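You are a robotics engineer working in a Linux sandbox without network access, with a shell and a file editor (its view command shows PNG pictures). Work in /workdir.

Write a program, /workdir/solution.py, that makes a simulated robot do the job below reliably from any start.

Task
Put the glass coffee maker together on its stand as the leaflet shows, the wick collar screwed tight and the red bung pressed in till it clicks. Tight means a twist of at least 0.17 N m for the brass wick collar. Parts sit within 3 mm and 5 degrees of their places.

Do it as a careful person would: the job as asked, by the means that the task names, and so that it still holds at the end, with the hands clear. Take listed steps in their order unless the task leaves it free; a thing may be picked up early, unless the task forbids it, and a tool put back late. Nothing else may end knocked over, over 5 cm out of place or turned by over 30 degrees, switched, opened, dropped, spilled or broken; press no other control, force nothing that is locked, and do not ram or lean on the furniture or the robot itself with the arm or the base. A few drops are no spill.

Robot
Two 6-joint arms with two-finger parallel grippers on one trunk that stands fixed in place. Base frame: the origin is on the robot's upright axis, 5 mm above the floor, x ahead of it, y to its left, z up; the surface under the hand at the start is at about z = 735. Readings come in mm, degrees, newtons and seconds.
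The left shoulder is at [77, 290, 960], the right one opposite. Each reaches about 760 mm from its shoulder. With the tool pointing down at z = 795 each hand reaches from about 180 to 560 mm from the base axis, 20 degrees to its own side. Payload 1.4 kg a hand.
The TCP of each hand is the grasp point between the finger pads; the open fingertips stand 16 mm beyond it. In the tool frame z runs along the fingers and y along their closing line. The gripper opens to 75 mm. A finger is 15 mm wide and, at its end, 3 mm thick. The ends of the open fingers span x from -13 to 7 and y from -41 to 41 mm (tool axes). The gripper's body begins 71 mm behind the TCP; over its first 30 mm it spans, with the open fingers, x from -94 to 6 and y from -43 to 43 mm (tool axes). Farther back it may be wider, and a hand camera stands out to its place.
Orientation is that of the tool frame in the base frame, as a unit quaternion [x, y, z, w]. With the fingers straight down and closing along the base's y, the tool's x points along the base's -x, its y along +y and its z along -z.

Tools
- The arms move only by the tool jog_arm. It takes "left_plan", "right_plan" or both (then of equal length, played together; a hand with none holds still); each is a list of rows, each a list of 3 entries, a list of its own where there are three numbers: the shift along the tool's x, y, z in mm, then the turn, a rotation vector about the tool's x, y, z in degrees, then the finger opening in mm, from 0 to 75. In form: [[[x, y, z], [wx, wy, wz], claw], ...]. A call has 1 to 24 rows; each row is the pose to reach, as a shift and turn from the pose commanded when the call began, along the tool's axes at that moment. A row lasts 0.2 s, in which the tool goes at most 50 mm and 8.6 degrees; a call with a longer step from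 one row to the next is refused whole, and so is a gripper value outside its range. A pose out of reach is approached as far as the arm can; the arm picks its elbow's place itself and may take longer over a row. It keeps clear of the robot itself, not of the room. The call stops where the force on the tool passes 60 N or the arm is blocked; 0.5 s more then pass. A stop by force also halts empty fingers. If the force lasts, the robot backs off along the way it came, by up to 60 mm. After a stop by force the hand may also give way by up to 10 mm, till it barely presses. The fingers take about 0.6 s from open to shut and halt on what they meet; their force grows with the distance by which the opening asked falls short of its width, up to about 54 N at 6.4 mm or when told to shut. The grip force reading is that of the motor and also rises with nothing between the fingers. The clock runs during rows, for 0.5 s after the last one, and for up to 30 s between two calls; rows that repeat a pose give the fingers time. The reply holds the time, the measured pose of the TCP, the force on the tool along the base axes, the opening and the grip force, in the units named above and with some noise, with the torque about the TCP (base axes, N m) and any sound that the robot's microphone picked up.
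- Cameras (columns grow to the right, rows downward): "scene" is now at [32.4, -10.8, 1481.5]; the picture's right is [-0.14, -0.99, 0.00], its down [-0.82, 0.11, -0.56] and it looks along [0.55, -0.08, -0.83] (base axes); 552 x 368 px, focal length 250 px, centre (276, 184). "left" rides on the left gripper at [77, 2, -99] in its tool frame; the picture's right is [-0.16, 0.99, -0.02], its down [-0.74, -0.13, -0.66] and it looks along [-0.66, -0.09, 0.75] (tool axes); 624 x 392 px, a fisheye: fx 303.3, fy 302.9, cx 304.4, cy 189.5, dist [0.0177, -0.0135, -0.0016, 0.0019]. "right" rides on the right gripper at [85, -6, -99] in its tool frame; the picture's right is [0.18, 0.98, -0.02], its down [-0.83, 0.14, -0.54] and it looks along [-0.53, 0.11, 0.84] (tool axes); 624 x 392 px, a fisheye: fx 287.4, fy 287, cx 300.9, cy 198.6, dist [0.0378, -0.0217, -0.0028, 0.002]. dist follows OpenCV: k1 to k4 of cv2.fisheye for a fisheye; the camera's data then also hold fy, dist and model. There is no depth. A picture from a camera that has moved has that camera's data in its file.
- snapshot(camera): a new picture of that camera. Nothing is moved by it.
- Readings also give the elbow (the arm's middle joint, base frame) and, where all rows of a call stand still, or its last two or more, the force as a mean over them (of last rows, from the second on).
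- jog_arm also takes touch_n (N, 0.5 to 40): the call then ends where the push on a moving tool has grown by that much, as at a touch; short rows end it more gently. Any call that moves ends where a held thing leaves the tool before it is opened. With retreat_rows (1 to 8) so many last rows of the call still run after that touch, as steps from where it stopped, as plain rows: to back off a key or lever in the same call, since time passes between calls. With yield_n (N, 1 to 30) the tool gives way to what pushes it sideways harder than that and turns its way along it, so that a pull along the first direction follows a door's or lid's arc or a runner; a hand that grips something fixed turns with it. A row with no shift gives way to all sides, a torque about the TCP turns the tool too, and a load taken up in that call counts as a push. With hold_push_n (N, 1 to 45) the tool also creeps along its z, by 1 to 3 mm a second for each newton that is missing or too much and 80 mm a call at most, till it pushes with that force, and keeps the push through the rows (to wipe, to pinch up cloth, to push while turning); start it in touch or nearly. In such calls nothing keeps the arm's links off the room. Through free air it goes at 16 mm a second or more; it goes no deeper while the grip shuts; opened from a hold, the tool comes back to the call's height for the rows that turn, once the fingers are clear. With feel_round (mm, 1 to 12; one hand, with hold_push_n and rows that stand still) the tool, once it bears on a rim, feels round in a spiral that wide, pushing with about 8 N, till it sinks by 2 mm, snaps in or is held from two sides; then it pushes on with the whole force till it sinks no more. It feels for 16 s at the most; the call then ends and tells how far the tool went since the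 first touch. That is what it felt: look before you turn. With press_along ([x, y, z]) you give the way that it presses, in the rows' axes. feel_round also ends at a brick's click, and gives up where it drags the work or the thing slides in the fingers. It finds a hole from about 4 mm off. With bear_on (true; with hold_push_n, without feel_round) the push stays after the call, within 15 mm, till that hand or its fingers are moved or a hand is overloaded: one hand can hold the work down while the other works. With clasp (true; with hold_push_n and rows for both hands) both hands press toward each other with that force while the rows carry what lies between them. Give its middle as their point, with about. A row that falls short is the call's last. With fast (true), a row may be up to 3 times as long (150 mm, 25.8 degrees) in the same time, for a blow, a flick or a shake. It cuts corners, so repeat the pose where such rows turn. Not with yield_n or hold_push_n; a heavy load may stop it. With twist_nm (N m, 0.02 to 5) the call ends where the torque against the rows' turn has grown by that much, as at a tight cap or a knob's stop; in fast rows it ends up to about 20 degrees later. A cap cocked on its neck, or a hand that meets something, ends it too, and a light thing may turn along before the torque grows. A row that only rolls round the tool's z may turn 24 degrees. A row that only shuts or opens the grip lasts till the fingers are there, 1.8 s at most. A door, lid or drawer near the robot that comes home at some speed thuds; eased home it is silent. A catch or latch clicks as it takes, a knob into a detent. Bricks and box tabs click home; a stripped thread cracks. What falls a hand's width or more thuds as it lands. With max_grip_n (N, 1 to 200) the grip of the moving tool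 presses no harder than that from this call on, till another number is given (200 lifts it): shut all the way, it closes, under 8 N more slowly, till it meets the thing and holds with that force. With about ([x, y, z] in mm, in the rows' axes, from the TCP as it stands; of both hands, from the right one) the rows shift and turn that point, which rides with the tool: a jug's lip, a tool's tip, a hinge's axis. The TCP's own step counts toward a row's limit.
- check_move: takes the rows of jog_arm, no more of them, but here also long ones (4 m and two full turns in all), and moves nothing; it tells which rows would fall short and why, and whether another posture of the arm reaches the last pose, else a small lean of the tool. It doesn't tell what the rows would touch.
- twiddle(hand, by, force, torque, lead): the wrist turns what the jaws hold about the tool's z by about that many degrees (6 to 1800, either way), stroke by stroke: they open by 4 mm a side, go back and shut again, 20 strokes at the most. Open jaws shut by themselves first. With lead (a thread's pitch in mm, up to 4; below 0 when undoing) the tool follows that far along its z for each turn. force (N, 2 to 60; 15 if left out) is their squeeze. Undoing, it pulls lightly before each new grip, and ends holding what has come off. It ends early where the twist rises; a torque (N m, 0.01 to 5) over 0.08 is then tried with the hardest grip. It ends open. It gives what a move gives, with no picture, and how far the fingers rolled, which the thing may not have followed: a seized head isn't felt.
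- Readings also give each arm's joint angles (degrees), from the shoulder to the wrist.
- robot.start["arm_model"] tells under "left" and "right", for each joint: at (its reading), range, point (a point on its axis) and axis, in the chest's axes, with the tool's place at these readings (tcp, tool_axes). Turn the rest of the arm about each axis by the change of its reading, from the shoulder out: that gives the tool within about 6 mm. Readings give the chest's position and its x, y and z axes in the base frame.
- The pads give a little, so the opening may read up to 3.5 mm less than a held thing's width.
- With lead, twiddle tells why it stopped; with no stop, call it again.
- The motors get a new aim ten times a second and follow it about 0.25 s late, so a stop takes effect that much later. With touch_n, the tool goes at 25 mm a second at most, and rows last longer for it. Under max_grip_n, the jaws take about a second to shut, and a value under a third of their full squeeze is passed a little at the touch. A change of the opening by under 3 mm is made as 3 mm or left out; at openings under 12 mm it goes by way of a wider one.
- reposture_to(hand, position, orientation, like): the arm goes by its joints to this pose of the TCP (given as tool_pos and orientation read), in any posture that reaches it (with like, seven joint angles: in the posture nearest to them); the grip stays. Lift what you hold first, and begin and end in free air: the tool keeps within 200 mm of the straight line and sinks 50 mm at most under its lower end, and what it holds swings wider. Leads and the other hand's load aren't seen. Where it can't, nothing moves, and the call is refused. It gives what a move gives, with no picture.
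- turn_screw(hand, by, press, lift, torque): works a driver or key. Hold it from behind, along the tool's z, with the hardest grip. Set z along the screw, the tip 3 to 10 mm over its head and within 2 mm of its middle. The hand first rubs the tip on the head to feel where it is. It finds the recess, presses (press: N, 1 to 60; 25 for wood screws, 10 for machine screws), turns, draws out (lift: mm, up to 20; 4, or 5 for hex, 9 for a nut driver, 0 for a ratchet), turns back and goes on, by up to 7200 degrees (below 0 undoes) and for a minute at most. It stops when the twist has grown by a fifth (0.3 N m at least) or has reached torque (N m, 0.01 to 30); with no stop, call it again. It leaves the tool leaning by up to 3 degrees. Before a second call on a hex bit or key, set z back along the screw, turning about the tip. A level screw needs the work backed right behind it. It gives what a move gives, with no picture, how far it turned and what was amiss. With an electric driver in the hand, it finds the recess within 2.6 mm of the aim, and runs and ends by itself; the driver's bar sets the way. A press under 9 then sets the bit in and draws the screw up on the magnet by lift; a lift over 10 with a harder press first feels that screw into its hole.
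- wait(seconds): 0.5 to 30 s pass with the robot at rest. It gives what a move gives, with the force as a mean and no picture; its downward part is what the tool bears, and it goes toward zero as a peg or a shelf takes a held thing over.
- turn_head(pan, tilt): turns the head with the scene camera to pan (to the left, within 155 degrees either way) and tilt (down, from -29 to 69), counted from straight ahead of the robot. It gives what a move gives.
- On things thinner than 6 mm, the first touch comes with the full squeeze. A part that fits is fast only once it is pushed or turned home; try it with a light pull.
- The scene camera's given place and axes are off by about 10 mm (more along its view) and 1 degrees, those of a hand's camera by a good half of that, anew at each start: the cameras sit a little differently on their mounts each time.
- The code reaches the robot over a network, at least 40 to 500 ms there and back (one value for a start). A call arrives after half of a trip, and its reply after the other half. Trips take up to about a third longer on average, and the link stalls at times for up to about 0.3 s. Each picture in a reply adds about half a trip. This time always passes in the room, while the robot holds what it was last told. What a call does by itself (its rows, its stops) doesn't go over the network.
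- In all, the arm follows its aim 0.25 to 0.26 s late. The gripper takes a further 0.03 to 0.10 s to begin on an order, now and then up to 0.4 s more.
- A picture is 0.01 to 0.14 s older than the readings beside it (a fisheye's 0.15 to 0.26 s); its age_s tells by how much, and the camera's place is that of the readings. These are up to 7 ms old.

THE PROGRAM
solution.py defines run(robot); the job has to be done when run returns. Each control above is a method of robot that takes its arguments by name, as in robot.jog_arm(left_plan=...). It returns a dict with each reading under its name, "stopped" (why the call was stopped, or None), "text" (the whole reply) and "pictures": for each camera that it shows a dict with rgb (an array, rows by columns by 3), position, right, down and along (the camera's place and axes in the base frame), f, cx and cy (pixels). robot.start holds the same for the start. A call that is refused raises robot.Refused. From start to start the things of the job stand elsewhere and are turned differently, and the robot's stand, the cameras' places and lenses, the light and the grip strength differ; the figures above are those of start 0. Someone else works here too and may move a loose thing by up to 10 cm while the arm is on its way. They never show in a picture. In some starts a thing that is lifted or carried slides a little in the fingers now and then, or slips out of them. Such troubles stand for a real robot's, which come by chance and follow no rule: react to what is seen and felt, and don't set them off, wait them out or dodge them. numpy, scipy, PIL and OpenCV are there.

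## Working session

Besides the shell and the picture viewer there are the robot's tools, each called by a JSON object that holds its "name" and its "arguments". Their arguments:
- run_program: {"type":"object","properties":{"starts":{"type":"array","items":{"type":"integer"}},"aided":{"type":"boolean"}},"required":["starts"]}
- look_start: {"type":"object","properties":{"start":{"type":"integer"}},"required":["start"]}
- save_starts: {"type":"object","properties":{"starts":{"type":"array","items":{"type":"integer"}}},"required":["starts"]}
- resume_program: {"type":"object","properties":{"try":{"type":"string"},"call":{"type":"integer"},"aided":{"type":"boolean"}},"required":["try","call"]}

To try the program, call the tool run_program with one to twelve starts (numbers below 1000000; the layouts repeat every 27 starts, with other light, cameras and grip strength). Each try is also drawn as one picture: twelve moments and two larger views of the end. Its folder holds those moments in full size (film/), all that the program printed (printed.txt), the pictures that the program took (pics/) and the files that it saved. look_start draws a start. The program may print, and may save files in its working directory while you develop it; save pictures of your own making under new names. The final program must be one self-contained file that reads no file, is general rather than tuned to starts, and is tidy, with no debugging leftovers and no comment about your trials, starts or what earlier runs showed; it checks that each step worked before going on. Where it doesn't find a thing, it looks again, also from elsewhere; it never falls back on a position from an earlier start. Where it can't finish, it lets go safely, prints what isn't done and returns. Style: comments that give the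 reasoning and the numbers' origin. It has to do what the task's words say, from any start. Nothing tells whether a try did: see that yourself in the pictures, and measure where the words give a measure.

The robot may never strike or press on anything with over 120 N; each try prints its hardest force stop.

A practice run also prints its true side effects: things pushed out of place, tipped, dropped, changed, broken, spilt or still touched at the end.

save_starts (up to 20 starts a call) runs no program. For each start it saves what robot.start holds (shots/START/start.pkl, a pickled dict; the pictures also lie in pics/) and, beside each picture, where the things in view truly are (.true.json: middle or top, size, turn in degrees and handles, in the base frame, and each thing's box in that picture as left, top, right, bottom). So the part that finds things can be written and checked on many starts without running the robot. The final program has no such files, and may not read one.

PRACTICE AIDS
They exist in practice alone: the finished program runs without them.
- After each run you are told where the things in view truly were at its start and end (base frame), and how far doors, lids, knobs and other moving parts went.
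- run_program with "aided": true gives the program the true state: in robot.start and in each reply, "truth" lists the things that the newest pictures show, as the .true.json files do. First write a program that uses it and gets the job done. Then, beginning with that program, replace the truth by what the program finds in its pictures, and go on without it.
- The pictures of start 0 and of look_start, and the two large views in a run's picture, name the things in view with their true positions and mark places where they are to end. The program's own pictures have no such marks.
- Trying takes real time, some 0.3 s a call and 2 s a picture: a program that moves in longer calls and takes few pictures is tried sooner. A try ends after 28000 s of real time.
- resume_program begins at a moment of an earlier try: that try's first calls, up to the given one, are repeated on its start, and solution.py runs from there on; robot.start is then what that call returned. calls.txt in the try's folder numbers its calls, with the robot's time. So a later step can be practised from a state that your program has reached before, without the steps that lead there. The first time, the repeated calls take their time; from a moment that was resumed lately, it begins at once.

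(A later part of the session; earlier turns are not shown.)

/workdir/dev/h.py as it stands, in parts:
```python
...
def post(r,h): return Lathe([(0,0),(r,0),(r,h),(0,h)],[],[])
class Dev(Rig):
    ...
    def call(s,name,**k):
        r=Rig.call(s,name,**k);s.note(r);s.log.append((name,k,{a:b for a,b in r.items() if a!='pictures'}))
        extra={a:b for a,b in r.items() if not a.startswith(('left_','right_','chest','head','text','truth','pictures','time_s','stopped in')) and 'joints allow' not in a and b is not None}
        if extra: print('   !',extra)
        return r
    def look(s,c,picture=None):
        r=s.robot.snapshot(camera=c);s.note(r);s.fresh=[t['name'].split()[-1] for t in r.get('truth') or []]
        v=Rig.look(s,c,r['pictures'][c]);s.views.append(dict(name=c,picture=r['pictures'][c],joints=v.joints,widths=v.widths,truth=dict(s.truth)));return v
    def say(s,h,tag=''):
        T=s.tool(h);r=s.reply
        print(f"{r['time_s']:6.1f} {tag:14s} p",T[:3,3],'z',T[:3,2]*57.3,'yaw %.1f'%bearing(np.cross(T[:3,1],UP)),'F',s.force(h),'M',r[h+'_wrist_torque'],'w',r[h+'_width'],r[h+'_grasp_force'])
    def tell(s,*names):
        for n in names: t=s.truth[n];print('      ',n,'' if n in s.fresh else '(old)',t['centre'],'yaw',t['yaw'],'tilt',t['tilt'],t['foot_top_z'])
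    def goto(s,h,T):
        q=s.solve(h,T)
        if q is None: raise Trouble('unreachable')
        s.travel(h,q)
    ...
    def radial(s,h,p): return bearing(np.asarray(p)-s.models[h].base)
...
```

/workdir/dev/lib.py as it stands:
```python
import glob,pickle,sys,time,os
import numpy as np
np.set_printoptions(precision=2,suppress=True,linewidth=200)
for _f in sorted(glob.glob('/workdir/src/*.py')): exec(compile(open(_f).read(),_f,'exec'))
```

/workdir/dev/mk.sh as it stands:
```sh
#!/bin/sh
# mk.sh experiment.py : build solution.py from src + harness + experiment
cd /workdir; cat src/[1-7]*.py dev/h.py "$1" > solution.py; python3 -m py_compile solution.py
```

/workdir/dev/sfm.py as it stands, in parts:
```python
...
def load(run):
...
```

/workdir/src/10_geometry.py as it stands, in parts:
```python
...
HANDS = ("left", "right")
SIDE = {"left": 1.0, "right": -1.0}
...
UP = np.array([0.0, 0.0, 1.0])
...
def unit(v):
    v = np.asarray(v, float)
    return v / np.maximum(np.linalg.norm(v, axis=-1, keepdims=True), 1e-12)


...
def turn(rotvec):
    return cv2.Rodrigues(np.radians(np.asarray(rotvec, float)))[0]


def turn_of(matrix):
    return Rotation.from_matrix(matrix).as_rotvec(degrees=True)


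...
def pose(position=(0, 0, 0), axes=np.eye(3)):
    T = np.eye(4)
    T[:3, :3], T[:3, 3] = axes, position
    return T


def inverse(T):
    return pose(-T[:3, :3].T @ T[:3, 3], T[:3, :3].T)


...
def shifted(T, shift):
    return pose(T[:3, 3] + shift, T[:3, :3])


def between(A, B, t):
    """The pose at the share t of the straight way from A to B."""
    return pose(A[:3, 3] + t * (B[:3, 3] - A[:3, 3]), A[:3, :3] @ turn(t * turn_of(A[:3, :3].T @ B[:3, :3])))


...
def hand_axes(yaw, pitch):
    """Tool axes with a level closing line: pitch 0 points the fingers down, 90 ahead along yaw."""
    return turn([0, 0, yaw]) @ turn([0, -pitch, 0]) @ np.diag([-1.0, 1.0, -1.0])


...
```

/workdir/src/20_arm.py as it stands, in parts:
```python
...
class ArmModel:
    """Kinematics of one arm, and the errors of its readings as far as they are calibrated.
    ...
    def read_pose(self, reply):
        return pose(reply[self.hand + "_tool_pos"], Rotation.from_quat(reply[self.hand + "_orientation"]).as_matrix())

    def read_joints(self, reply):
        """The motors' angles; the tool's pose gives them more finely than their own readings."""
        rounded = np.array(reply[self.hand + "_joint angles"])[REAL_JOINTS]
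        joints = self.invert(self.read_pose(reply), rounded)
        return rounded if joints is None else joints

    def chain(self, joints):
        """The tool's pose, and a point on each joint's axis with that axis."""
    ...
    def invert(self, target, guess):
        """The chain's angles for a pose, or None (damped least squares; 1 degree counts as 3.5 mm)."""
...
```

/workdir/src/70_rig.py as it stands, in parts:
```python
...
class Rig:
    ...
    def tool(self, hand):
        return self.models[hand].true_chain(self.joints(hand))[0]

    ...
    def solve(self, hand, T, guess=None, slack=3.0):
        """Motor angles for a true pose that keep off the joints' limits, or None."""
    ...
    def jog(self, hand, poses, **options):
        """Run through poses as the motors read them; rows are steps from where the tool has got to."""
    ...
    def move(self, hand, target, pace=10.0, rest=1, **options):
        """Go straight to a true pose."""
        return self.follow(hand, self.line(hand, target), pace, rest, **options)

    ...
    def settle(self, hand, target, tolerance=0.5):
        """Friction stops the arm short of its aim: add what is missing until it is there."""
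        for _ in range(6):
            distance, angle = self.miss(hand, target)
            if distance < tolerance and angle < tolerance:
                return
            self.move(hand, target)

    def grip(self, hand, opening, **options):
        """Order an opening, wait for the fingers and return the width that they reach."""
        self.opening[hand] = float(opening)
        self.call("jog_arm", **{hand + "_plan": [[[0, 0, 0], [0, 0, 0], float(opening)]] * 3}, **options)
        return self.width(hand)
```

```bash
cd /workdir && grep -v 'stops so far.: .1, the hardest at 60 N.}$' runs/008_start5/printed.txt | head -70; sed -i "s/'time_s','stopped in')/'time_s','stopped in','stops so far')/" dev/h.py
```

```text
 133.0 start          p [389.41 268.22 792.61] z [  0.3   0.  -57.3] yaw 64.8 F [-0.5  0.5 -0.2] M [-0.01, -0.03, -0.01] w 29.1 50.3
[-0.010055510891304091, -0.05178134822475658, 0.9986078202561511]
 135.2 push4          p [391.17 268.25 786.69] z [  0.71   0.   -57.3 ] yaw 64.7 F [-1.5 -0.8  4.3] M [0.02, -0.06, 0.02] w 29.1 51.1
time_s: 135.2
left_tool_pos: [391.3, 268.4, 787.3]
left_orientation: [-0.54, 0.841, 0.019, -0.022]
left_force: [-1.5, -0.8, 4.3]
left_mean force: [-0.87, 0.19, 3.98]
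left_wrist_torque: [0.02, -0.06, 0.02]
left_width: 29.1
left_grasp_force: 51.1
left_joint angles: [-1.1, 33.2, 0.0, 108.4, 41.8, 90.5, 64.3]
left_elbow: [224.2, 302.8, 1181.1]
right_tool_pos: [249.6, -479.2, 1001.9]
right_orientation: [0.206, 0.965, -0.064, 0.151]
right_force: [-0.5, 0.0, -0.3]
right_mean force: [0.29, 0.04, -0.08]
right_wrist_torque: [-0.02, -0.03, -0.01]
right_width: 75.0
right_grasp_force: 0.1
right_joint angles: [-41.9, -10.4, 0.0, 108.8, 62.9, 87.8, -17.5]
right_elbow: [39.0, -281.7, 1220.0]
left joints allow a turn about the tool's z of: [190.0, -50.0]
chest position: [-0.2, -0.1, 960.1]
chest axes: [[1.0, 0.0, 0.0001], [0.0, 1.0, 0.0], [-0.0001, 0.0, 1.0]]
head pan, tilt: [-5.1, 57.6]
       collar  [392.0, 269.0, 781.0] yaw -26.0 tilt 0 [770.0, 792.0]
       burner  [390.0, 268.0, 751.0] yaw -62.0 tilt 0 [732.0, 770.0]
 137.1 push10         p [391.03 267.61 786.56] z [  0.64  -0.31 -57.3 ] yaw 64.5 F [-2.8  1.9  9.9] M [0.07, 0.0, 0.0] w 29.1 50.7
       collar  [392.0, 269.0, 781.0] yaw -26.0 tilt 1 [770.0, 793.0]
       burner  [390.0, 268.0, 751.0] yaw -62.0 tilt 0 [732.0, 770.0]
 139.6 turn           p [392.57 265.67 782.68] z [  0.07  -1.32 -57.28] yaw 11.3 F [ 0.2 -0.6 16.1] M [0.23, 0.08, 0.05] w 29.3 51.0
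       collar  [394.0, 266.0, 778.0] yaw -79.0 tilt 0 [767.0, 789.0]
       burner  [394.0, 266.0, 751.0] yaw -67.0 tilt 0 [732.0, 771.0]
 142.1 turn           p [393.22 266.06 782.35] z [ -0.71  -0.59 -57.29] yaw -42.7 F [ 2.2 -1.2 16.8] M [-0.22, -0.09, 0.09] w 29.3 51.4
       collar  [394.0, 266.0, 778.0] yaw -133.0 tilt 0 [767.0, 789.0]
       burner  [394.0, 266.0, 751.0] yaw -68.0 tilt 0 [732.0, 770.0]
 144.6 turn           p [395.35 267.79 782.18] z [ -0.17   1.65 -57.28] yaw -96.8 F [ 2.6 -2.9 18.3] M [-0.12, 0.43, 0.06] w 29.1 51.4
       collar  [396.0, 267.0, 777.0] yaw 173.0 tilt 0 [766.0, 788.0]
       burner  [396.0, 267.0, 751.0] yaw -71.0 tilt 0 [732.0, 770.0]
 145.6 open           p [395.65 268.63 774.92] z [ -0.61   2.02 -57.26] yaw -97.5 F [ 4.3 -3.  -2.9] M [0.09, -0.01, 0.07] w 44.1 0.1
       collar  [395.0, 270.0, 777.0] yaw 171.0 tilt 0 [766.0, 788.0]
       burner  [395.0, 270.0, 751.0] yaw -72.0 tilt 0 [732.0, 770.0]
 161.1 regrip         p [394.94 270.6  783.47] z [  0.2   -0.05 -57.3 ] yaw 65.3 F [ 1.7 -0.2 -0.9] M [0.02, 0.03, 0.03] w 28.9 51.1
 163.5 turn           p [395.44 270.67 782.92] z [  0.2  -0.4 -57.3] yaw 12.2 F [-1.2 -0.7 15. ] M [0.4, -0.06, 0.01] w 28.9 51.0
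       collar  [395.0, 271.0, 777.0] yaw 118.0 tilt 0 [766.0, 788.0]
       burner  [395.0, 270.0, 751.0] yaw -76.0 tilt 0 [732.0, 771.0]
 165.9 turn           p [396.11 270.58 782.54] z [  0.04   0.1  -57.3 ] yaw -41.9 F [ 2.2 -0.4 17.1] M [-0.18, 0.04, 0.13] w 28.9 51.1
       collar  [396.0, 271.0, 777.0] yaw 64.0 tilt 0 [766.0, 788.0]
       burner  [396.0, 271.0, 751.0] yaw -78.0 tilt 0 [732.0, 770.0]
 168.4 turn           p [398.76 272.9  782.25] z [  0.37   0.91 -57.29] yaw -95.7 F [ 0.3 -2.5 18.7] M [-0.25, 0.18, 0.07] w 28.9 50.7
       collar  [400.0, 273.0, 777.0] yaw 10.0 tilt 0 [766.0, 788.0]
       burner  [400.0, 273.0, 751.0] yaw -83.0 tilt 0 [732.0, 770.0]
 170.2 open           p [401.8  272.41 764.91] z [  1.17   0.73 -57.28] yaw -96.1 F [-0.1 -1.7  5.9] M [0.04, 0.06, 0.07] w 50.4 3.4
       collar  [403.0, 274.0, 777.0] yaw 11.0 tilt 0 [766.0, 788.0]
       burner  [403.0, 274.0, 751.0] yaw -81.0 tilt 0 [732.0, 770.0]
 189.3 regrip         p [402.73 273.71 783.58] z [ -0.13   0.03 -57.3 ] yaw 65.0 F [ 0.2  0.4 -1.7] M [0.03, 0.0, -0.01] w 49.8 49.7
 192.2 turn           p [402.43 269.37 759.1 ] z [ -0.31  -1.02 -57.29] yaw 12.1 F [-5.1 -1.5 11.7] M [0.29, 0.01, 0.12] w 49.8 48.9
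       collar  [401.0, 268.0, 777.0] yaw 119.0 tilt 1 [766.0, 788.0]
       burner  [401.0, 268.0, 752.0] yaw 27.0 tilt 1 [732.0, 771.0]
 194.7 turn           p [409.39 269.23 758.85] z [  0.03   0.11 -57.3 ] yaw -42.2 F [ 1.1 -0.1 14.4] M [-0.36, 0.11, 0.1] w 49.8 49.7
       collar  [408.0, 271.0, 777.0] yaw 65.0 tilt 0 [766.0, 788.0]
       burner  [408.0, 271.0, 751.0] yaw -27.0 tilt 0 [732.0, 770.0]
 197.6 turn           p [420.55 268.46 759.52] z [  2.69   0.74 -57.23] yaw -96.4 F [ 1.  -1.8 16.5] M [-0.29, 0.24, 0.07] w 49.8 49.6
       collar  [422.0, 269.0, 778.0] yaw 11.0 tilt 2 [766.0, 790.0]
       burner  [423.0, 270.0, 752.0] yaw -81.0 tilt 2 [732.0, 773.0]
 199.3 open           p [412.33 269.47 746.68] z [  1.33   0.73 -57.28] yaw -96.8 F [-1.9 -1.7 10. ] M [0.02, 0.31, 0.07] w 50.4 3.2
       collar  [414.0, 272.0, 777.0] yaw 10.0 tilt 0 [766.0, 788.0]
       burner  [414.0, 272.0, 751.0] yaw -82.0 tilt 0 [732.0, 771.0]
 219.2 regrip         p [413.97 271.79 782.22] z [ -0.08  -0.07 -57.3 ] yaw 64.8 F [-0.4  0.1 -1.5] M [0.04, 0.0, 0.01] w 49.8 49.6
```

```bash
cd /workdir && cat > dev/x2.py <<'EOF'
START=5
def go(d):
    h='left';w=d.world;d.opening[h]=0.
    def down():
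        T=d.tool(h);q=d.solve(h,shifted(T,-10*UP),d.motors[h],-9);q0=d.solve(h,T,d.motors[h],-9);m=d.models[h]
        return unit((inverse(m.chain(q0)[0])@m.chain(q)[0])[:3,3]).tolist()
    def still(n,**k): return d.call('jog_arm',**{h+'_plan':[[[0,0,0],[0,0,0],d.opening[h]]]*n},**k)
    def roll(a,**k):
        T=d.tool(h);c=T[:3,3];post=[d.motors[h]];n=int(abs(a)/7.5)+1
        for b in np.arange(1,n+1)*a/n: post.append(d.solve(h,pose(c,turn([0,0,b])@T[:3,:3]),post[-1],-5))
        return d.jog(h,[d.models[h].chain(q)[0] for q in post[1:]],**k)
    r=still(8,hold_push_n=4,press_along=down());d.say(h,'push4');d.look(h);d.tell('collar','burner')
    r=still(6,hold_push_n=10,press_along=down(),feel_round=3);d.say(h,'feel');print(r['text'][-400:]);d.look(h);d.tell('collar','burner')
    for stroke in range(6):
        push=10 if stroke<1 else 30
        for k in range(2):
            r=roll(-80,hold_push_n=push,press_along=down(),twist_nm=0.25);d.say(h,'turn');d.look(h);d.tell('collar','burner')
            if r['stopped']: break
        still(8,hold_push_n=1,press_along=down());d.say(h,'unload')
        still(5,yield_n=1);d.say(h,'yield');T=d.tool(h)
        d.grip(h,44);d.say(h,'open');d.look(h);d.tell('collar','burner')
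        if r['stopped']: return
        G=pose(T[:3,3],hand_axes(65,0));d.move(h,G,pace=36);d.say(h,'back');d.settle(h,G,1.5);d.grip(h,0);d.say(h,'regrip')
EOF
dev/mk.sh dev/x2.py
```

```text
(no output)
```

{"name": "resume_program", "arguments": {"try": "006_start5", "call": 124, "aided": true}}

```text
start 5: the program crashed; ended at 216 s after 38 calls; force stops 0; side effects: none; picture: runs/009_start5/film.png
truly, at the start (base frame, mm): coffee maker stand middle [481.0, -97.0, 777.0], turned -100.0 degrees; copper spirit burner middle [474.0, 51.0, 751.0], turned -88.0 degrees; glass globe middle [563.0, 192.0, 795.0], turned -85.0 degrees; glass funnel middle [538.0, -348.0, 843.0], turned -92.0 degrees; blue filter rod middle [541.0, -258.0, 798.0], turned -92.0 degrees; black funnel lid middle [352.0, -208.0, 750.0], turned -114.0 degrees; brass wick collar middle [395.0, 153.0, 743.0], turned -114.0 degrees; red rubber bung middle [463.0, 165.0, 746.0], turned -101.0 degrees
truly, at the end (base frame, mm): coffee maker stand middle [481.0, -97.0, 777.0], turned -100.0 degrees; copper spirit burner middle [350.0, 249.0, 751.0], turned -11.0 degrees; glass globe middle [563.0, 192.0, 795.0], turned -85.0 degrees; glass funnel middle [538.0, -348.0, 843.0], turned -92.0 degrees; blue filter rod middle [541.0, -258.0, 798.0], turned -92.0 degrees; black funnel lid middle [352.0, -208.0, 750.0], turned -114.0 degrees; brass wick collar middle [350.0, 249.0, 778.0], turned -90.0 degrees; red rubber bung middle [463.0, 165.0, 746.0], turned -101.0 degrees; leaflet middle [735.0, 159.0, 865.0], turned -89.0 degrees
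F [-0.5 -0.9 -0.4] M [0.02, 0.01, 0.05] w 0.0 39.4
 182.3 turn           p [390.21 280.75 745.96] z [  0.25  -0.43 -57.3 ] yaw -14.0 F [-4.9  0.5 15.8] M [0.01, -0.17, 0.1] w 0.0 39.0
       collar  [359.0, 269.0, 778.0] yaw -91.0 tilt 0 [767.0, 789.0]
       burner  [359.0, 269.0, 751.0] yaw -13.0 tilt 0 [732.0, 770.0]
 185.2 turn           p [397.41 283.05 743.01] z [  0.63   2.56 -57.24] yaw -93.5 F [-4.1 -4.  30.4] M [-0.24, -0.24, -0.02] w 0.0 39.6
       collar  [359.0, 269.0, 778.0] yaw -91.0 tilt 0 [767.0, 789.0]
       burner  [359.0, 269.0, 751.0] yaw -13.0 tilt 0 [732.0, 770.0]
 187.5 unload         p [399.39 282.09 746.27] z [  1.44   0.98 -57.27] yaw -94.5 F [ 2.2 -2.5  7.7] M [-0.11, -0.02, 0.04] w 0.0 39.0
 189.0 yield          p [399.39 282.1  746.3 ] z [  1.52   0.9  -57.27] yaw -94.5 F [ 3.7 -1.4  6.3] M [0.0, -0.02, 0.07] w 0.0 40.0
 190.4 open           p [418.34 280.63 748.4 ] z [  5.61   0.06 -57.02] yaw -95.2 F [ 3.  -0.5  5.8] M [-0.03, -0.01, 0.06] w 44.1 0.2
       collar  [359.0, 269.0, 778.0] yaw -91.0 tilt 0 [767.0, 789.0]
       burner  [359.0, 269.0, 751.0] yaw -13.0 tilt 0 [732.0, 770.0]
 203.2 back           p [368.59 271.69 748.08] z [ -6.58  -3.87 -56.79] yaw 63.9 F [-0.2 -1.6  6.4] M [-0.03, -0.22, -0.09] w 44.3 0.0
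 213.6 regrip         p [517.06 335.68 771.47] z [ 23.56  12.22 -50.78] yaw 69.7 F [-1.8  0.6  0.7] M [-0.04, 0.03, -0.04] w 0.0 39.3
 216.3 turn           p [523.36 336.64 746.58] z [ 17.77 -22.6  -49.56] yaw -9.2 F [-9.1  1.5 15. ] M [0.03, -0.09, 0.08] w 0.0 39.0
       collar  [350.0, 249.0, 778.0] yaw -90.0 tilt 0 [767.0, 789.0]
       burner  [350.0, 249.0, 751.0] yaw -11.0 tilt 0 [732.0, 770.0]
Traceback (most recent call last):
  File "solution.py", line 1012, in run
    try: go(d)
         ~~^^^
  File "solution.py", line 1031, in go
    r=roll(-80,hold_push_n=push,press_along=down(),twist_nm=0.25);d.say(h,'turn');d.look(h);d.tell('collar','burner')
  File "solution.py", line 1025, in roll
    return d.jog(h,[d.models[h].chain(q)[0] for q in post[1:]],**k)
                    ~~~~~~~~~~~~~~~~~^^^
  File "solution.py", line 168, in chain
    R = R @ turn(self.axes[i] * (joints[i] - self.home[i]))
                                 ~~~~~~^^^
TypeError: 'NoneType' object is not subscriptable
```

```bash
cd /workdir && cat runs/009_start5/printed.txt
```

```text
 135.2 push4          p [391.17 268.25 786.69] z [  0.71   0.   -57.3 ] yaw 64.7 F [-1.5 -0.8  4.3] M [0.02, -0.06, 0.02] w 29.1 51.1
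       collar  [392.0, 269.0, 781.0] yaw -26.0 tilt 0 [770.0, 792.0]
       burner  [390.0, 268.0, 751.0] yaw -62.0 tilt 0 [732.0, 770.0]
   ! {'the left tool went since the first touch': [-0.5, -0.1, 0.2]}
 152.3 feel           p [389.84 270.06 786.73] z [  3.93  -2.74 -57.1 ] yaw 64.9 F [-0.9 -0.9  8.7] M [-0.05, 0.0, 0.09] w 29.1 50.8
dth: 75.0
right_grasp_force: 0.0
right_joint angles: [-41.9, -10.4, 0.0, 108.8, 62.9, 87.8, -17.5]
right_elbow: [39.0, -281.7, 1220.0]
left joints allow a turn about the tool's z of: [190.0, -50.0]
the left tool went since the first touch: [-0.5, -0.1, 0.2]
chest position: [-0.2, -0.2, 960.1]
chest axes: [[1.0, 0.0, 0.0001], [0.0, 1.0, 0.0001], [-0.0001, -0.0001, 1.0]]
head pan, tilt: [-5.1, 57.6]
       collar  [392.0, 269.0, 782.0] yaw -26.0 tilt 5 [769.0, 794.0]
       burner  [391.0, 264.0, 751.0] yaw -62.0 tilt 0 [732.0, 770.0]
 155.2 turn           p [383.31 276.28 783.41] z [ -3.29  -2.18 -57.16] yaw -14.4 F [-6.1 -1.8 11.7] M [0.04, -0.49, 0.09] w 29.3 50.5
       collar  [384.0, 275.0, 779.0] yaw -104.0 tilt 3 [767.0, 791.0]
       burner  [383.0, 275.0, 752.0] yaw -85.0 tilt 2 [732.0, 773.0]
 158.1 turn           p [388.06 282.62 782.87] z [ -2.13   4.65 -57.07] yaw -94.6 F [-0.2 -0.3 12.8] M [-0.39, -0.29, 0.07] w 29.3 51.3
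       collar  [389.0, 283.0, 778.0] yaw 177.0 tilt 2 [767.0, 790.0]
       burner  [389.0, 284.0, 752.0] yaw -105.0 tilt 2 [732.0, 772.0]
 160.4 unload         p [387.27 282.28 782.53] z [ -1.87   4.73 -57.07] yaw -94.8 F [0.6 0.4 6.1] M [-0.25, -0.14, 0.01] w 29.3 51.3
 161.9 yield          p [387.27 282.28 782.53] z [ -1.87   4.73 -57.07] yaw -94.8 F [ 1.2 -0.1  5.6] M [-0.13, -0.16, 0.03] w 29.3 51.1
 163.3 open           p [382.08 279.97 778.11] z [ -3.2    3.8  -57.08] yaw -94.8 F [ 0.  -0.8  2.9] M [0.08, -0.06, 0.07] w 44.3 0.0
       collar  [389.0, 284.0, 778.0] yaw 176.0 tilt 0 [767.0, 789.0]
       burner  [389.0, 284.0, 751.0] yaw -105.0 tilt 0 [732.0, 770.0]
 176.1 back           p [379.71 281.23 775.88] z [ -1.74  -0.25 -57.27] yaw 64.2 F [ 5.2  0.7 -0.2] M [0.02, 0.06, -0.07] w 44.3 0.2
 179.6 regrip         p [388.7  283.06 784.17] z [  0.38   0.01 -57.3 ] yaw 65.3 F [-0.5 -0.9 -0.4] M [0.02, 0.01, 0.05] w 0.0 39.4
 182.3 turn           p [390.21 280.75 745.96] z [  0.25  -0.43 -57.3 ] yaw -14.0 F [-4.9  0.5 15.8] M [0.01, -0.17, 0.1] w 0.0 39.0
       collar  [359.0, 269.0, 778.0] yaw -91.0 tilt 0 [767.0, 789.0]
       burner  [359.0, 269.0, 751.0] yaw -13.0 tilt 0 [732.0, 770.0]
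 185.2 turn           p [397.41 283.05 743.01] z [  0.63   2.56 -57.24] yaw -93.5 F [-4.1 -4.  30.4] M [-0.24, -0.24, -0.02] w 0.0 39.6
       collar  [359.0, 269.0, 778.0] yaw -91.0 tilt 0 [767.0, 789.0]
       burner  [359.0, 269.0, 751.0] yaw -13.0 tilt 0 [732.0, 770.0]
 187.5 unload         p [399.39 282.09 746.27] z [  1.44   0.98 -57.27] yaw -94.5 F [ 2.2 -2.5  7.7] M [-0.11, -0.02, 0.04] w 0.0 39.0
 189.0 yield          p [399.39 282.1  746.3 ] z [  1.52   0.9  -57.27] yaw -94.5 F [ 3.7 -1.4  6.3] M [0.0, -0.02, 0.07] w 0.0 40.0
 190.4 open           p [418.34 280.63 748.4 ] z [  5.61   0.06 -57.02] yaw -95.2 F [ 3.  -0.5  5.8] M [-0.03, -0.01, 0.06] w 44.1 0.2
       collar  [359.0, 269.0, 778.0] yaw -91.0 tilt 0 [767.0, 789.0]
       burner  [359.0, 269.0, 751.0] yaw -13.0 tilt 0 [732.0, 770.0]
 203.2 back           p [368.59 271.69 748.08] z [ -6.58  -3.87 -56.79] yaw 63.9 F [-0.2 -1.6  6.4] M [-0.03, -0.22, -0.09] w 44.3 0.0
 213.6 regrip         p [517.06 335.68 771.47] z [ 23.56  12.22 -50.78] yaw 69.7 F [-1.8  0.6  0.7] M [-0.04, 0.03, -0.04] w 0.0 39.3
 216.3 turn           p [523.36 336.64 746.58] z [ 17.77 -22.6  -49.56] yaw -9.2 F [-9.1  1.5 15. ] M [0.03, -0.09, 0.08] w 0.0 39.0
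       collar  [350.0, 249.0, 778.0] yaw -90.0 tilt 0 [767.0, 789.0]
       burner  [350.0, 249.0, 751.0] yaw -11.0 tilt 0 [732.0, 770.0]
Traceback (most recent call last):
  File "solution.py", line 1012, in run
    try: go(d)
         ~~^^^
  File "solution.py", line 1031, in go
    r=roll(-80,hold_push_n=push,press_along=down(),twist_nm=0.25);d.say(h,'turn');d.look(h);d.tell('collar','burner')
  File "solution.py", line 1025, in roll
    return d.jog(h,[d.models[h].chain(q)[0] for q in post[1:]],**k)
                    ~~~~~~~~~~~~~~~~~^^^
  File "solution.py", line 168, in chain
    R = R @ turn(self.axes[i] * (joints[i] - self.home[i]))
                                 ~~~~~~^^^
TypeError: 'NoneType' object is not subscriptable
```

```bash
cd /workdir && cat > dev/x3.py <<'EOF'
def go(d):
    rng=np.random.default_rng(0);w=d.world
    for h,p in (('left',[380,330]),('right',[330,-440])):
        m=d.models[h];d.grip(h,0)
        for pitch in (0,35):
            G=pose([*p,w.table+14.2*np.cos(np.radians(pitch))+5*np.sin(np.radians(pitch))],hand_axes(d.radial(h,[*p,0])+20,pitch))
            d.goto(h,shifted(G,[0,0,40]));d.move(h,G)
            q0=d.motors[h].copy();A=m.chain(q0)[0];cur=A
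            def to(T):
                nonlocal cur
                n=4;st=[inverse(cur)@between(cur,T,min(1,(i+1)/n)) for i in range(n+4)]
                r=d.call('jog_arm',**{h+'_plan':[[S[:3,3].tolist(),turn_of(S[:3,:3]).tolist(),0.] for S in st]});cur=T;d.say(h)
            for dz in (4,8,14,20): to(shifted(A,[0,0,-dz]))
            for k in range(10): to(pose(A[:3,3]+[*rng.normal(size=2)*3,-rng.uniform(12,24)],turn(rng.normal(size=3)*1.5)@A[:3,:3]))
            for dz in (14,8,4,0,-5,-40): to(shifted(A,[0,0,-dz]))
        d.goto(h,pose([250,480*SIDE[h],1000],hand_axes(30*SIDE[h],20)))
EOF
dev/mk.sh dev/x3.py
cat > dev/t4.py <<'EOF'
exec(open('/workdir/dev/lib.py').read())
for run in sys.argv[1:]:
  st,log,views,E=pickle.load(open(run+'/log.pkl','rb'))
  for h in HANDS:
    m=ArmModel(st,h);C=m.read_pose(st);L=[];Tq=[]
    for i,(n,k,r) in enumerate(log):
        if n!='jog_arm' or h+'_plan' not in k: continue
        row=k[h+'_plan'][-1];C=C@pose(row[0],turn(row[1]))
        q=m.read_joints(r);q1=m.invert(C,q);T,P,A=m.chain(q)
        F=np.array(r.get(h+'_mean force',r[h+'_force']));M=np.array(r[h+'_wrist_torque'])
        tau=np.cross(A,T[:3,3]-P)@F*1e-3+A@M
        L.append(q1-q);Tq.append(-tau)
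        if r['stopped']: print('stopped',i);break
    L=np.array(L);Tq=np.array(Tq)
    for j in range(6):
        c=np.polyfit(L[:,j],Tq[:,j],1);print(run,h,j,'K %.3f Nm/deg  b %.3f  res %.3f deg  range'%(c[0],c[1],np.std(Tq[:,j]-np.polyval(c,L[:,j]))/c[0]),L[:,j].min().round(2),L[:,j].max().round(2))
EOF
```

```text
(no output)
```

{"name": "run_program", "arguments": {"starts": [5,0], "aided": true}}

```text
start 5: the program ran to its end; ended at 198 s after 92 calls; force stops 0; side effects: none; picture: runs/010_start5/film.png
truly, at the start (base frame, mm): coffee maker stand middle [481.0, -97.0, 777.0], turned -100.0 degrees; copper spirit burner middle [474.0, 51.0, 751.0], turned -88.0 degrees; glass globe middle [563.0, 192.0, 795.0], turned -85.0 degrees; glass funnel middle [538.0, -348.0, 843.0], turned -92.0 degrees; blue filter rod middle [541.0, -258.0, 798.0], turned -92.0 degrees; black funnel lid middle [352.0, -208.0, 750.0], turned -114.0 degrees; brass wick collar middle [395.0, 153.0, 743.0], turned -114.0 degrees; red rubber bung middle [463.0, 165.0, 746.0], turned -101.0 degrees
truly, at the end (base frame, mm): coffee maker stand middle [481.0, -97.0, 777.0], turned -100.0 degrees; copper spirit burner middle [474.0, 51.0, 751.0], turned -88.0 degrees; glass globe middle [563.0, 192.0, 795.0], turned -85.0 degrees; glass funnel middle [538.0, -348.0, 843.0], turned -92.0 degrees; blue filter rod middle [541.0, -258.0, 798.0], turned -92.0 degrees; black funnel lid middle [352.0, -208.0, 750.0], turned -114.0 degrees; brass wick collar middle [395.0, 153.0, 743.0], turned -114.0 degrees; red rubber bung middle [463.0, 165.0, 746.0], turned -101.0 degrees
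7, 0.11] w 0.0 35.3
 159.3                p [ 332.81 -440.67  747.83] z [ 33.63  -3.76 -46.24] yaw -7.3 F [-13.1   3.7  27.3] M [0.07, -0.09, 0.17] w 0.0 34.8
 161.4                p [ 331.19 -439.64  744.44] z [ 33.73  -3.5  -46.19] yaw -7.4 F [-17.6   3.4  36.3] M [0.11, -0.13, 0.21] w 0.0 34.7
 163.6                p [ 332.12 -441.72  747.55] z [ 34.81  -2.66 -45.44] yaw -7.0 F [-15.7   5.7  28.3] M [0.2, 0.1, -0.03] w 0.0 34.4
 165.8                p [ 331.88 -441.14  746.19] z [ 32.53  -3.93 -47.01] yaw -7.5 F [-17.    4.4  33.7] M [0.06, -0.06, 0.1] w 0.0 35.0
 167.9                p [ 330.49 -441.    743.98] z [ 34.38  -1.13 -45.83] yaw -7.7 F [-18.7   4.3  39.6] M [0.16, 0.0, 0.11] w 0.0 35.1
 170.1                p [ 332.45 -441.84  746.76] z [ 32.78  -3.9  -46.83] yaw -8.7 F [-18.1   5.   33.7] M [0.1, -0.12, 0.2] w 0.0 35.0
 172.2                p [ 330.42 -440.89  744.07] z [ 34.93  -1.58 -45.4 ] yaw -8.4 F [-19.8   4.7  39.7] M [0.22, -0.16, 0.1] w 0.0 34.4
 174.4                p [ 332.76 -441.78  747.88] z [ 31.61  -3.86 -47.63] yaw -8.7 F [-11.    3.6  22.7] M [0.15, 0.07, 0.05] w 0.0 34.6
 176.6                p [ 330.67 -440.    744.11] z [ 34.62  -4.12 -45.47] yaw -8.6 F [-21.1   5.3  40.8] M [0.14, -0.13, 0.21] w 0.0 34.9
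 178.7                p [ 331.63 -440.35  744.2 ] z [ 31.54  -5.08 -47.57] yaw -9.2 F [-21.    6.   39.9] M [0.18, -0.18, 0.24] w 0.0 34.9
 180.9                p [ 331.55 -438.85  744.84] z [ 33.91  -5.47 -45.87] yaw -9.0 F [-18.4   5.1  35.8] M [0.1, 0.01, 0.14] w 0.0 35.0
 183.0                p [ 331.73 -440.4   747.11] z [ 35.76  -7.54 -44.13] yaw -10.0 F [-16.7   4.9  33. ] M [0.19, 0.01, 0.2] w 0.0 34.5
 185.2                p [ 332.5  -440.56  747.56] z [ 34.23  -4.39 -45.74] yaw -8.6 F [-13.9   5.6  26.6] M [0.1, -0.09, 0.0] w 0.0 34.8
 187.3                p [ 332.59 -440.46  748.04] z [ 34.15  -4.28 -45.81] yaw -8.6 F [-10.4   2.   15.4] M [0.08, -0.04, -0.05] w 0.0 34.6
 189.5                p [ 332.46 -441.24  748.72] z [ 33.59  -4.05 -46.24] yaw -8.1 F [-4.7  2.3  7.8] M [-0.01, -0.08, -0.01] w 0.0 34.5
 191.7                p [ 332.56 -440.85  749.1 ] z [ 33.49  -4.26 -46.3 ] yaw -8.1 F [-1.8  1.3  2.1] M [0.08, -0.01, -0.03] w 0.0 34.5
 193.8                p [ 331.12 -440.11  750.99] z [ 32.91  -3.8  -46.75] yaw -7.7 F [-0.9 -0.5 -1.8] M [0.05, -0.04, -0.01] w 0.0 34.7
 196.0                p [ 330.33 -440.93  784.91] z [ 32.73  -3.87 -46.87] yaw -7.6 F [ 0.3  0.1 -0.8] M [0.01, 0.0, -0.02] w 0.0 35.1

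start 0: the program ran to its end; ended at 229 s after 92 calls; force stops 0; side effects: none; picture: runs/010_start0/film.png
truly, at the start (base frame, mm): coffee maker stand middle [521.0, -139.0, 780.0], turned -68.0 degrees; copper spirit burner middle [402.0, -326.0, 754.0], turned -110.0 degrees; glass globe middle [481.0, 211.0, 798.0], turned -94.0 degrees; glass funnel middle [585.0, -363.0, 846.0], turned -88.0 degrees; blue filter rod middle [582.0, -273.0, 801.0], turned -88.0 degrees; black funnel lid middle [390.0, 116.0, 753.0], turned -119.0 degrees; brass wick collar middle [497.0, 34.0, 746.0], turned -81.0 degrees; red rubber bung middle [396.0, 20.0, 749.0], turned -116.0 degrees
truly, at the end (base frame, mm): coffee maker stand middle [521.0, -139.0, 780.0], turned -68.0 degrees; copper spirit burner middle [402.0, -326.0, 754.0], turned -110.0 degrees; glass globe middle [481.0, 211.0, 798.0], turned -94.0 degrees; glass funnel middle [585.0, -363.0, 846.0], turned -88.0 degrees; blue filter rod middle [582.0, -273.0, 801.0], turned -88.0 degrees; black funnel lid middle [390.0, 116.0, 753.0], turned -119.0 degrees; brass wick collar middle [497.0, 34.0, 746.0], turned -81.0 degrees; red rubber bung middle [396.0, 20.0, 749.0], turned -116.0 degrees
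.1
 184.0                p [ 331.93 -439.68  749.5 ] z [ 33.31  -3.4  -46.5 ] yaw -6.9 F [-12.    4.2  26.9] M [-0.34, -0.07, 0.05] w 0.0 35.2
 186.5                p [ 330.75 -439.01  746.79] z [ 33.13  -3.1  -46.65] yaw -6.9 F [-15.9   5.7  34.4] M [-0.47, -0.11, 0.07] w 0.0 35.6
 189.0                p [ 331.89 -440.55  749.33] z [ 34.37  -2.69 -45.77] yaw -6.9 F [-14.6   4.4  27.4] M [-0.22, 0.04, -0.05] w 0.0 36.0
 191.5                p [ 331.76 -440.98  748.99] z [ 32.62  -3.2  -47.  ] yaw -7.1 F [-15.8   4.5  32.8] M [-0.34, -0.05, 0.02] w 0.0 35.8
 194.0                p [ 329.9 -440.2  746.3] z [ 34.13  -0.7  -46.02] yaw -7.3 F [-18.4   6.2  37.5] M [-0.35, -0.08, 0.06] w 0.0 35.6
 196.5                p [ 331.89 -441.16  749.39] z [ 32.6   -3.74 -46.97] yaw -8.3 F [-17.1   4.5  32.1] M [-0.4, -0.07, 0.04] w 0.0 35.7
 199.0                p [ 329.79 -440.29  746.19] z [ 34.61  -1.21 -45.65] yaw -7.9 F [-19.    5.9  37.5] M [-0.37, -0.11, -0.08] w 0.0 35.3
 201.5                p [ 331.97 -440.85  749.76] z [ 31.65  -3.68 -47.62] yaw -8.3 F [-7.9  3.2 21. ] M [-0.27, 0.06, -0.01] w 0.0 35.4
 204.0                p [ 330.32 -439.07  746.17] z [ 34.25  -4.19 -45.74] yaw -8.6 F [-21.4   6.7  40. ] M [-0.43, -0.02, 0.07] w 0.0 35.4
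 206.5                p [ 331.09 -439.43  746.85] z [ 31.71  -5.   -47.46] yaw -8.8 F [-19.9   5.4  35. ] M [-0.42, -0.13, 0.09] w 0.0 35.7
 209.0                p [ 330.92 -438.13  746.97] z [ 34.03  -5.52 -45.77] yaw -8.6 F [-18.5   5.9  34.6] M [-0.43, -0.12, 0.02] w 0.0 35.6
 211.5                p [ 330.79 -439.09  748.9 ] z [ 35.81  -7.29 -44.13] yaw -9.9 F [-15.8   5.8  29.4] M [-0.28, 0.05, -0.01] w 0.0 35.9
 214.0                p [ 332.25 -439.65  749.48] z [ 33.69  -4.08 -46.17] yaw -8.4 F [-13.8   5.4  26.4] M [-0.3, -0.09, -0.11] w 0.0 35.8
 216.5                p [ 332.11 -439.85  749.8 ] z [ 33.4   -3.92 -46.39] yaw -8.2 F [-7.7  2.3 15. ] M [-0.12, 0.02, -0.08] w 0.0 34.8
 218.9                p [ 332.   -439.77  749.89] z [ 33.4   -3.89 -46.39] yaw -8.1 F [-4.4  1.   8.1] M [-0.04, 0.02, -0.05] w 0.0 35.2
 221.4                p [ 331.67 -440.22  750.  ] z [ 33.28  -3.94 -46.47] yaw -7.9 F [-1.6  0.3 -0.8] M [0.0, -0.11, -0.02] w 0.0 35.9
 224.0                p [ 329.88 -440.1   752.82] z [ 32.61  -3.63 -46.98] yaw -7.3 F [-0.5  0.2 -2. ] M [0.02, -0.08, -0.02] w 0.0 35.6
 226.5                p [ 330.07 -440.44  787.27] z [ 32.6   -4.18 -46.94] yaw -7.5 F [-0.3  0.3 -2.4] M [0.01, -0.03, 0.02] w 0.0 35.6
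```

```bash
cd /workdir && head -42 runs/010_start5/printed.txt; python3 dev/t4.py runs/010_start5 runs/010_start0
```

```text
   8.3                p [379.13 329.46 746.44] z [  0.03  -0.06 -57.3 ] yaw 25.3 F [-2.6 -1.2  3.4] M [0.06, -0.11, 0.02] w 0.0 39.0
  10.4                p [379.21 329.43 746.44] z [  0.03  -0.06 -57.3 ] yaw 25.3 F [-2.2  0.2  5.9] M [0.03, -0.19, 0.01] w 0.0 39.4
  12.6                p [379.19 329.46 746.31] z [ -0.08  -0.09 -57.3 ] yaw 25.3 F [-4.5  0.   9.5] M [0.05, -0.25, 0.02] w 0.0 39.2
  14.8                p [379.2  329.57 746.31] z [ -0.41  -0.16 -57.3 ] yaw 25.3 F [-3.6 -0.9 13.4] M [0.12, -0.31, 0.02] w 0.0 39.5
  16.9                p [379.22 329.35 746.31] z [ -0.08  -0.1  -57.3 ] yaw 25.7 F [1.1 1.5 9.1] M [0.07, -0.17, 0.02] w 0.0 39.3
  19.1                p [379.26 330.68 746.21] z [ -0.22  -2.4  -57.25] yaw 25.3 F [-3.8  0.1 11.9] M [0.03, -0.21, 0.05] w 0.0 39.2
  21.2                p [378.5  330.04 746.23] z [  1.34  -2.04 -57.25] yaw 25.0 F [ 0.   2.3 13.8] M [-0.05, -0.1, 0.06] w 0.0 39.2
  23.4                p [379.01 330.01 746.23] z [  0.68   0.66 -57.29] yaw 25.6 F [-2.  -0.5 10.1] M [-0.03, -0.17, 0.0] w 0.0 38.9
  25.5                p [379.36 329.52 746.02] z [ -0.68  -1.49 -57.28] yaw 25.5 F [-1.6  1.  16.6] M [0.08, -0.22, 0.1] w 0.0 39.0
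  27.7                p [379.03 329.77 746.15] z [ -0.33  -0.05 -57.3 ] yaw 25.9 F [0.1 0.  8.4] M [0.14, -0.19, -0.05] w 0.0 39.0
  29.9                p [378.64 329.48 746.06] z [  1.03   1.06 -57.28] yaw 26.9 F [ 0.7  1.2 16.6] M [0.04, -0.15, -0.07] w 0.0 39.3
  32.0                p [379.95 330.52 746.3 ] z [ -3.18  -1.4  -57.19] yaw 27.7 F [-1.4  0.  10.2] M [-0.01, -0.08, 0.02] w 0.0 39.2
  34.2                p [379.61 330.98 746.14] z [ -2.03  -2.65 -57.2 ] yaw 26.4 F [ 0.8  0.4 13.8] M [0.1, -0.26, 0.08] w 0.0 39.6
  36.4                p [378.25 330.01 746.21] z [  1.48  -0.18 -57.28] yaw 25.0 F [ 0.6  1.5 12.6] M [0.04, -0.06, 0.03] w 0.0 39.4
  38.5                p [379.12 330.08 746.31] z [ -0.39  -0.27 -57.3 ] yaw 25.1 F [-1.3  0.9 10.6] M [0.04, -0.21, 0.01] w 0.0 39.3
  40.7                p [379.24 330.13 746.31] z [ -0.39  -0.27 -57.3 ] yaw 25.1 F [1.5 0.8 6. ] M [0.04, -0.09, -0.01] w 0.0 38.6
  42.9                p [379.22 330.09 746.42] z [ -0.39  -0.27 -57.3 ] yaw 25.1 F [-1.   0.3  3. ] M [-0.01, -0.09, -0.02] w 0.0 39.4
  45.0                p [379.13 330.02 746.55] z [ -0.28  -0.25 -57.3 ] yaw 25.2 F [3.4 1.5 1. ] M [0.04, 0.0, -0.04] w 0.0 39.5
  47.2                p [378.53 329.78 747.15] z [ -0.27  -0.25 -57.3 ] yaw 25.3 F [ 1.1  0.6 -0.4] M [-0.02, 0.01, 0.01] w 0.0 39.2
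  49.3                p [378.24 329.41 781.61] z [ -0.36  -0.38 -57.3 ] yaw 25.3 F [ 0.2 -0.6 -0.6] M [-0.01, -0.03, -0.03] w 0.0 39.3
  55.5                p [380.  329.4 746.8] z [ 29.92  14.26 -46.74] yaw 25.5 F [-2.2 -0.2  6.3] M [0.01, -0.11, 0.04] w 0.0 39.3
  57.6                p [380.1  329.59 746.59] z [ 29.89  14.36 -46.73] yaw 25.5 F [-7.2 -0.7 12.7] M [-0.09, -0.19, 0.03] w 0.0 39.0
  59.8                p [380.05 329.99 746.55] z [ 30.23  15.05 -46.29] yaw 25.6 F [-10.6  -3.   23.2] M [-0.08, -0.35, 0.03] w 0.0 38.6
  61.9                p [379.85 329.85 746.04] z [ 30.3   15.21 -46.19] yaw 25.4 F [-16.2  -3.1  31.9] M [-0.08, -0.35, 0.1] w 0.0 39.6
  64.1                p [380.16 329.11 746.38] z [ 30.11  15.17 -46.33] yaw 25.1 F [-10.1  -1.6  18.4] M [-0.04, -0.11, 0.01] w 0.0 39.2
  66.2                p [380.65 329.87 746.49] z [ 29.55  12.23 -47.55] yaw 25.1 F [-15.5  -4.8  31.3] M [-0.07, -0.23, 0.07] w 0.0 39.4
  68.4                p [380.91 329.38 746.61] z [ 28.18  15.13 -47.54] yaw 23.5 F [-14.8  -2.7  29.6] M [-0.06, -0.24, 0.07] w 0.0 39.3
  70.6                p [379.38 329.44 745.23] z [ 30.92  16.57 -45.3 ] yaw 23.7 F [-16.9  -5.8  32.6] M [-0.09, -0.27, 0.07] w 0.0 39.3
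  72.7                p [380.2  328.72 746.04] z [ 29.73  17.56 -45.73] yaw 26.3 F [-17.   -3.5  31. ] M [-0.05, -0.35, -0.05] w 0.0 39.4
  74.9                p [379.73 328.89 746.14] z [ 31.41  15.66 -45.29] yaw 24.0 F [-10.2  -5.5  18.6] M [-0.04, -0.18, 0.06] w 0.0 39.4
  77.0                p [377.79 329.59 742.86] z [ 32.39  13.4  -45.33] yaw 22.9 F [-21.1  -7.4  37.7] M [-0.03, -0.48, 0.2] w 0.0 39.5
  79.2                p [380.77 330.   746.74] z [ 29.6   12.24 -47.51] yaw 22.9 F [-12.9  -3.5  24.8] M [-0.07, -0.14, 0.05] w 0.0 39.2
  81.3                p [379.76 329.91 746.31] z [ 31.46  15.25 -45.4 ] yaw 24.4 F [-14.3  -3.5  28.2] M [-0.06, -0.19, -0.05] w 0.0 39.2
  83.5                p [379.38 328.75 744.54] z [ 28.95  14.85 -47.17] yaw 24.6 F [-17.2  -4.5  32.6] M [-0.09, -0.24, -0.09] w 0.0 38.9
  85.6                p [380.35 328.75 746.49] z [ 30.17  14.82 -46.41] yaw 24.7 F [-10.4  -4.   22.7] M [-0.02, -0.11, 0.06] w 0.0 39.3
  87.8                p [380.35 328.76 746.61] z [ 30.2   14.72 -46.42] yaw 24.6 F [-5.4 -2.7 11.7] M [0.02, -0.01, 0.03] w 0.0 39.7
  90.0                p [380.35 328.9  746.73] z [ 30.24  14.54 -46.45] yaw 24.7 F [-3.6 -2.1  5.8] M [0.05, 0.02, -0.01] w 0.0 39.3
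  92.1                p [379.86 328.73 746.92] z [ 30.15  14.4  -46.55] yaw 24.9 F [ 0.1  0.1 -0.6] M [0.0, 0.0, -0.04] w 0.0 39.1
  94.3                p [378.65 328.32 750.08] z [ 29.85  14.27 -46.78] yaw 25.1 F [ 0.3  0.  -0.9] M [0.03, -0.03, 0.01] w 0.0 38.7
  96.4                p [377.59 328.09 785.53] z [ 29.73  14.28 -46.85] yaw 25.2 F [ 0.5  0.2 -1.4] M [-0.01, -0.02, -0.02] w 0.0 39.5
 107.9                p [ 329.89 -439.62  747.56] z [  0.02   0.01 -57.3 ] yaw -7.1 F [-1.7  0.8  5.3] M [0.03, 0.04, 0.0] w 0.0 35.4
 110.0                p [ 329.94 -439.79  747.24] z [ -0.1    0.01 -57.3 ] yaw -7.1 F [-1.1  0.9  8.7] M [0.08, -0.05, 0.0] w 0.0 34.5
runs/010_start5 left 0 K 0.927 Nm/deg  b -0.007  res 0.166 deg  range -1.27 0.37
runs/010_start5 left 1 K 1.301 Nm/deg  b -0.032  res 0.391 deg  range -0.44 5.3
runs/010_start5 left 2 K 1.578 Nm/deg  b -0.050  res 0.284 deg  range -1.25 1.74
runs/010_start5 left 3 K 0.222 Nm/deg  b 0.004  res 2.070 deg  range -5.92 0.59
runs/010_start5 left 4 K 0.160 Nm/deg  b -0.000  res 0.824 deg  range -2.31 1.34
runs/010_start5 left 5 K 0.118 Nm/deg  b 0.002  res 0.377 deg  range -0.69 1.74
runs/010_start5 right 0 K 1.237 Nm/deg  b 0.012  res 0.148 deg  range -0.5 1.1
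runs/010_start5 right 1 K 1.283 Nm/deg  b -0.033  res 0.351 deg  range -0.34 5.89
runs/010_start5 right 2 K 1.470 Nm/deg  b -0.154  res 0.304 deg  range -1.63 1.89
runs/010_start5 right 3 K 0.139 Nm/deg  b -0.137  res 2.833 deg  range -5.81 1.0
runs/010_start5 right 4 K 0.155 Nm/deg  b -0.045  res 0.692 deg  range -1.22 3.05
runs/010_start5 right 5 K 0.114 Nm/deg  b 0.000  res 0.451 deg  range -2.19 0.57
runs/010_start0 left 0 K 1.033 Nm/deg  b -0.129  res 0.177 deg  range -1.24 0.38
runs/010_start0 left 1 K 1.309 Nm/deg  b -0.086  res 0.375 deg  range -0.21 5.49
runs/010_start0 left 2 K 1.417 Nm/deg  b 0.232  res 0.424 deg  range -1.39 1.69
runs/010_start0 left 3 K 0.182 Nm/deg  b 0.059  res 2.458 deg  range -5.88 0.47
runs/010_start0 left 4 K 0.140 Nm/deg  b -0.001  res 0.935 deg  range -2.05 1.77
runs/010_start0 left 5 K 0.148 Nm/deg  b 0.008  res 0.291 deg  range -0.56 2.0
runs/010_start0 right 0 K 1.046 Nm/deg  b 0.107  res 0.136 deg  range -0.35 0.96
runs/010_start0 right 1 K 1.267 Nm/deg  b 0.081  res 0.355 deg  range -0.61 5.74
runs/010_start0 right 2 K 1.449 Nm/deg  b -0.137  res 0.278 deg  range -1.61 1.61
runs/010_start0 right 3 K 0.144 Nm/deg  b -0.139  res 2.360 deg  range -5.38 0.87
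runs/010_start0 right 4 K 0.208 Nm/deg  b 0.025  res 0.668 deg  range -1.72 3.28
runs/010_start0 right 5 K 0.103 Nm/deg  b 0.012  res 0.411 deg  range -2.2 0.68
```

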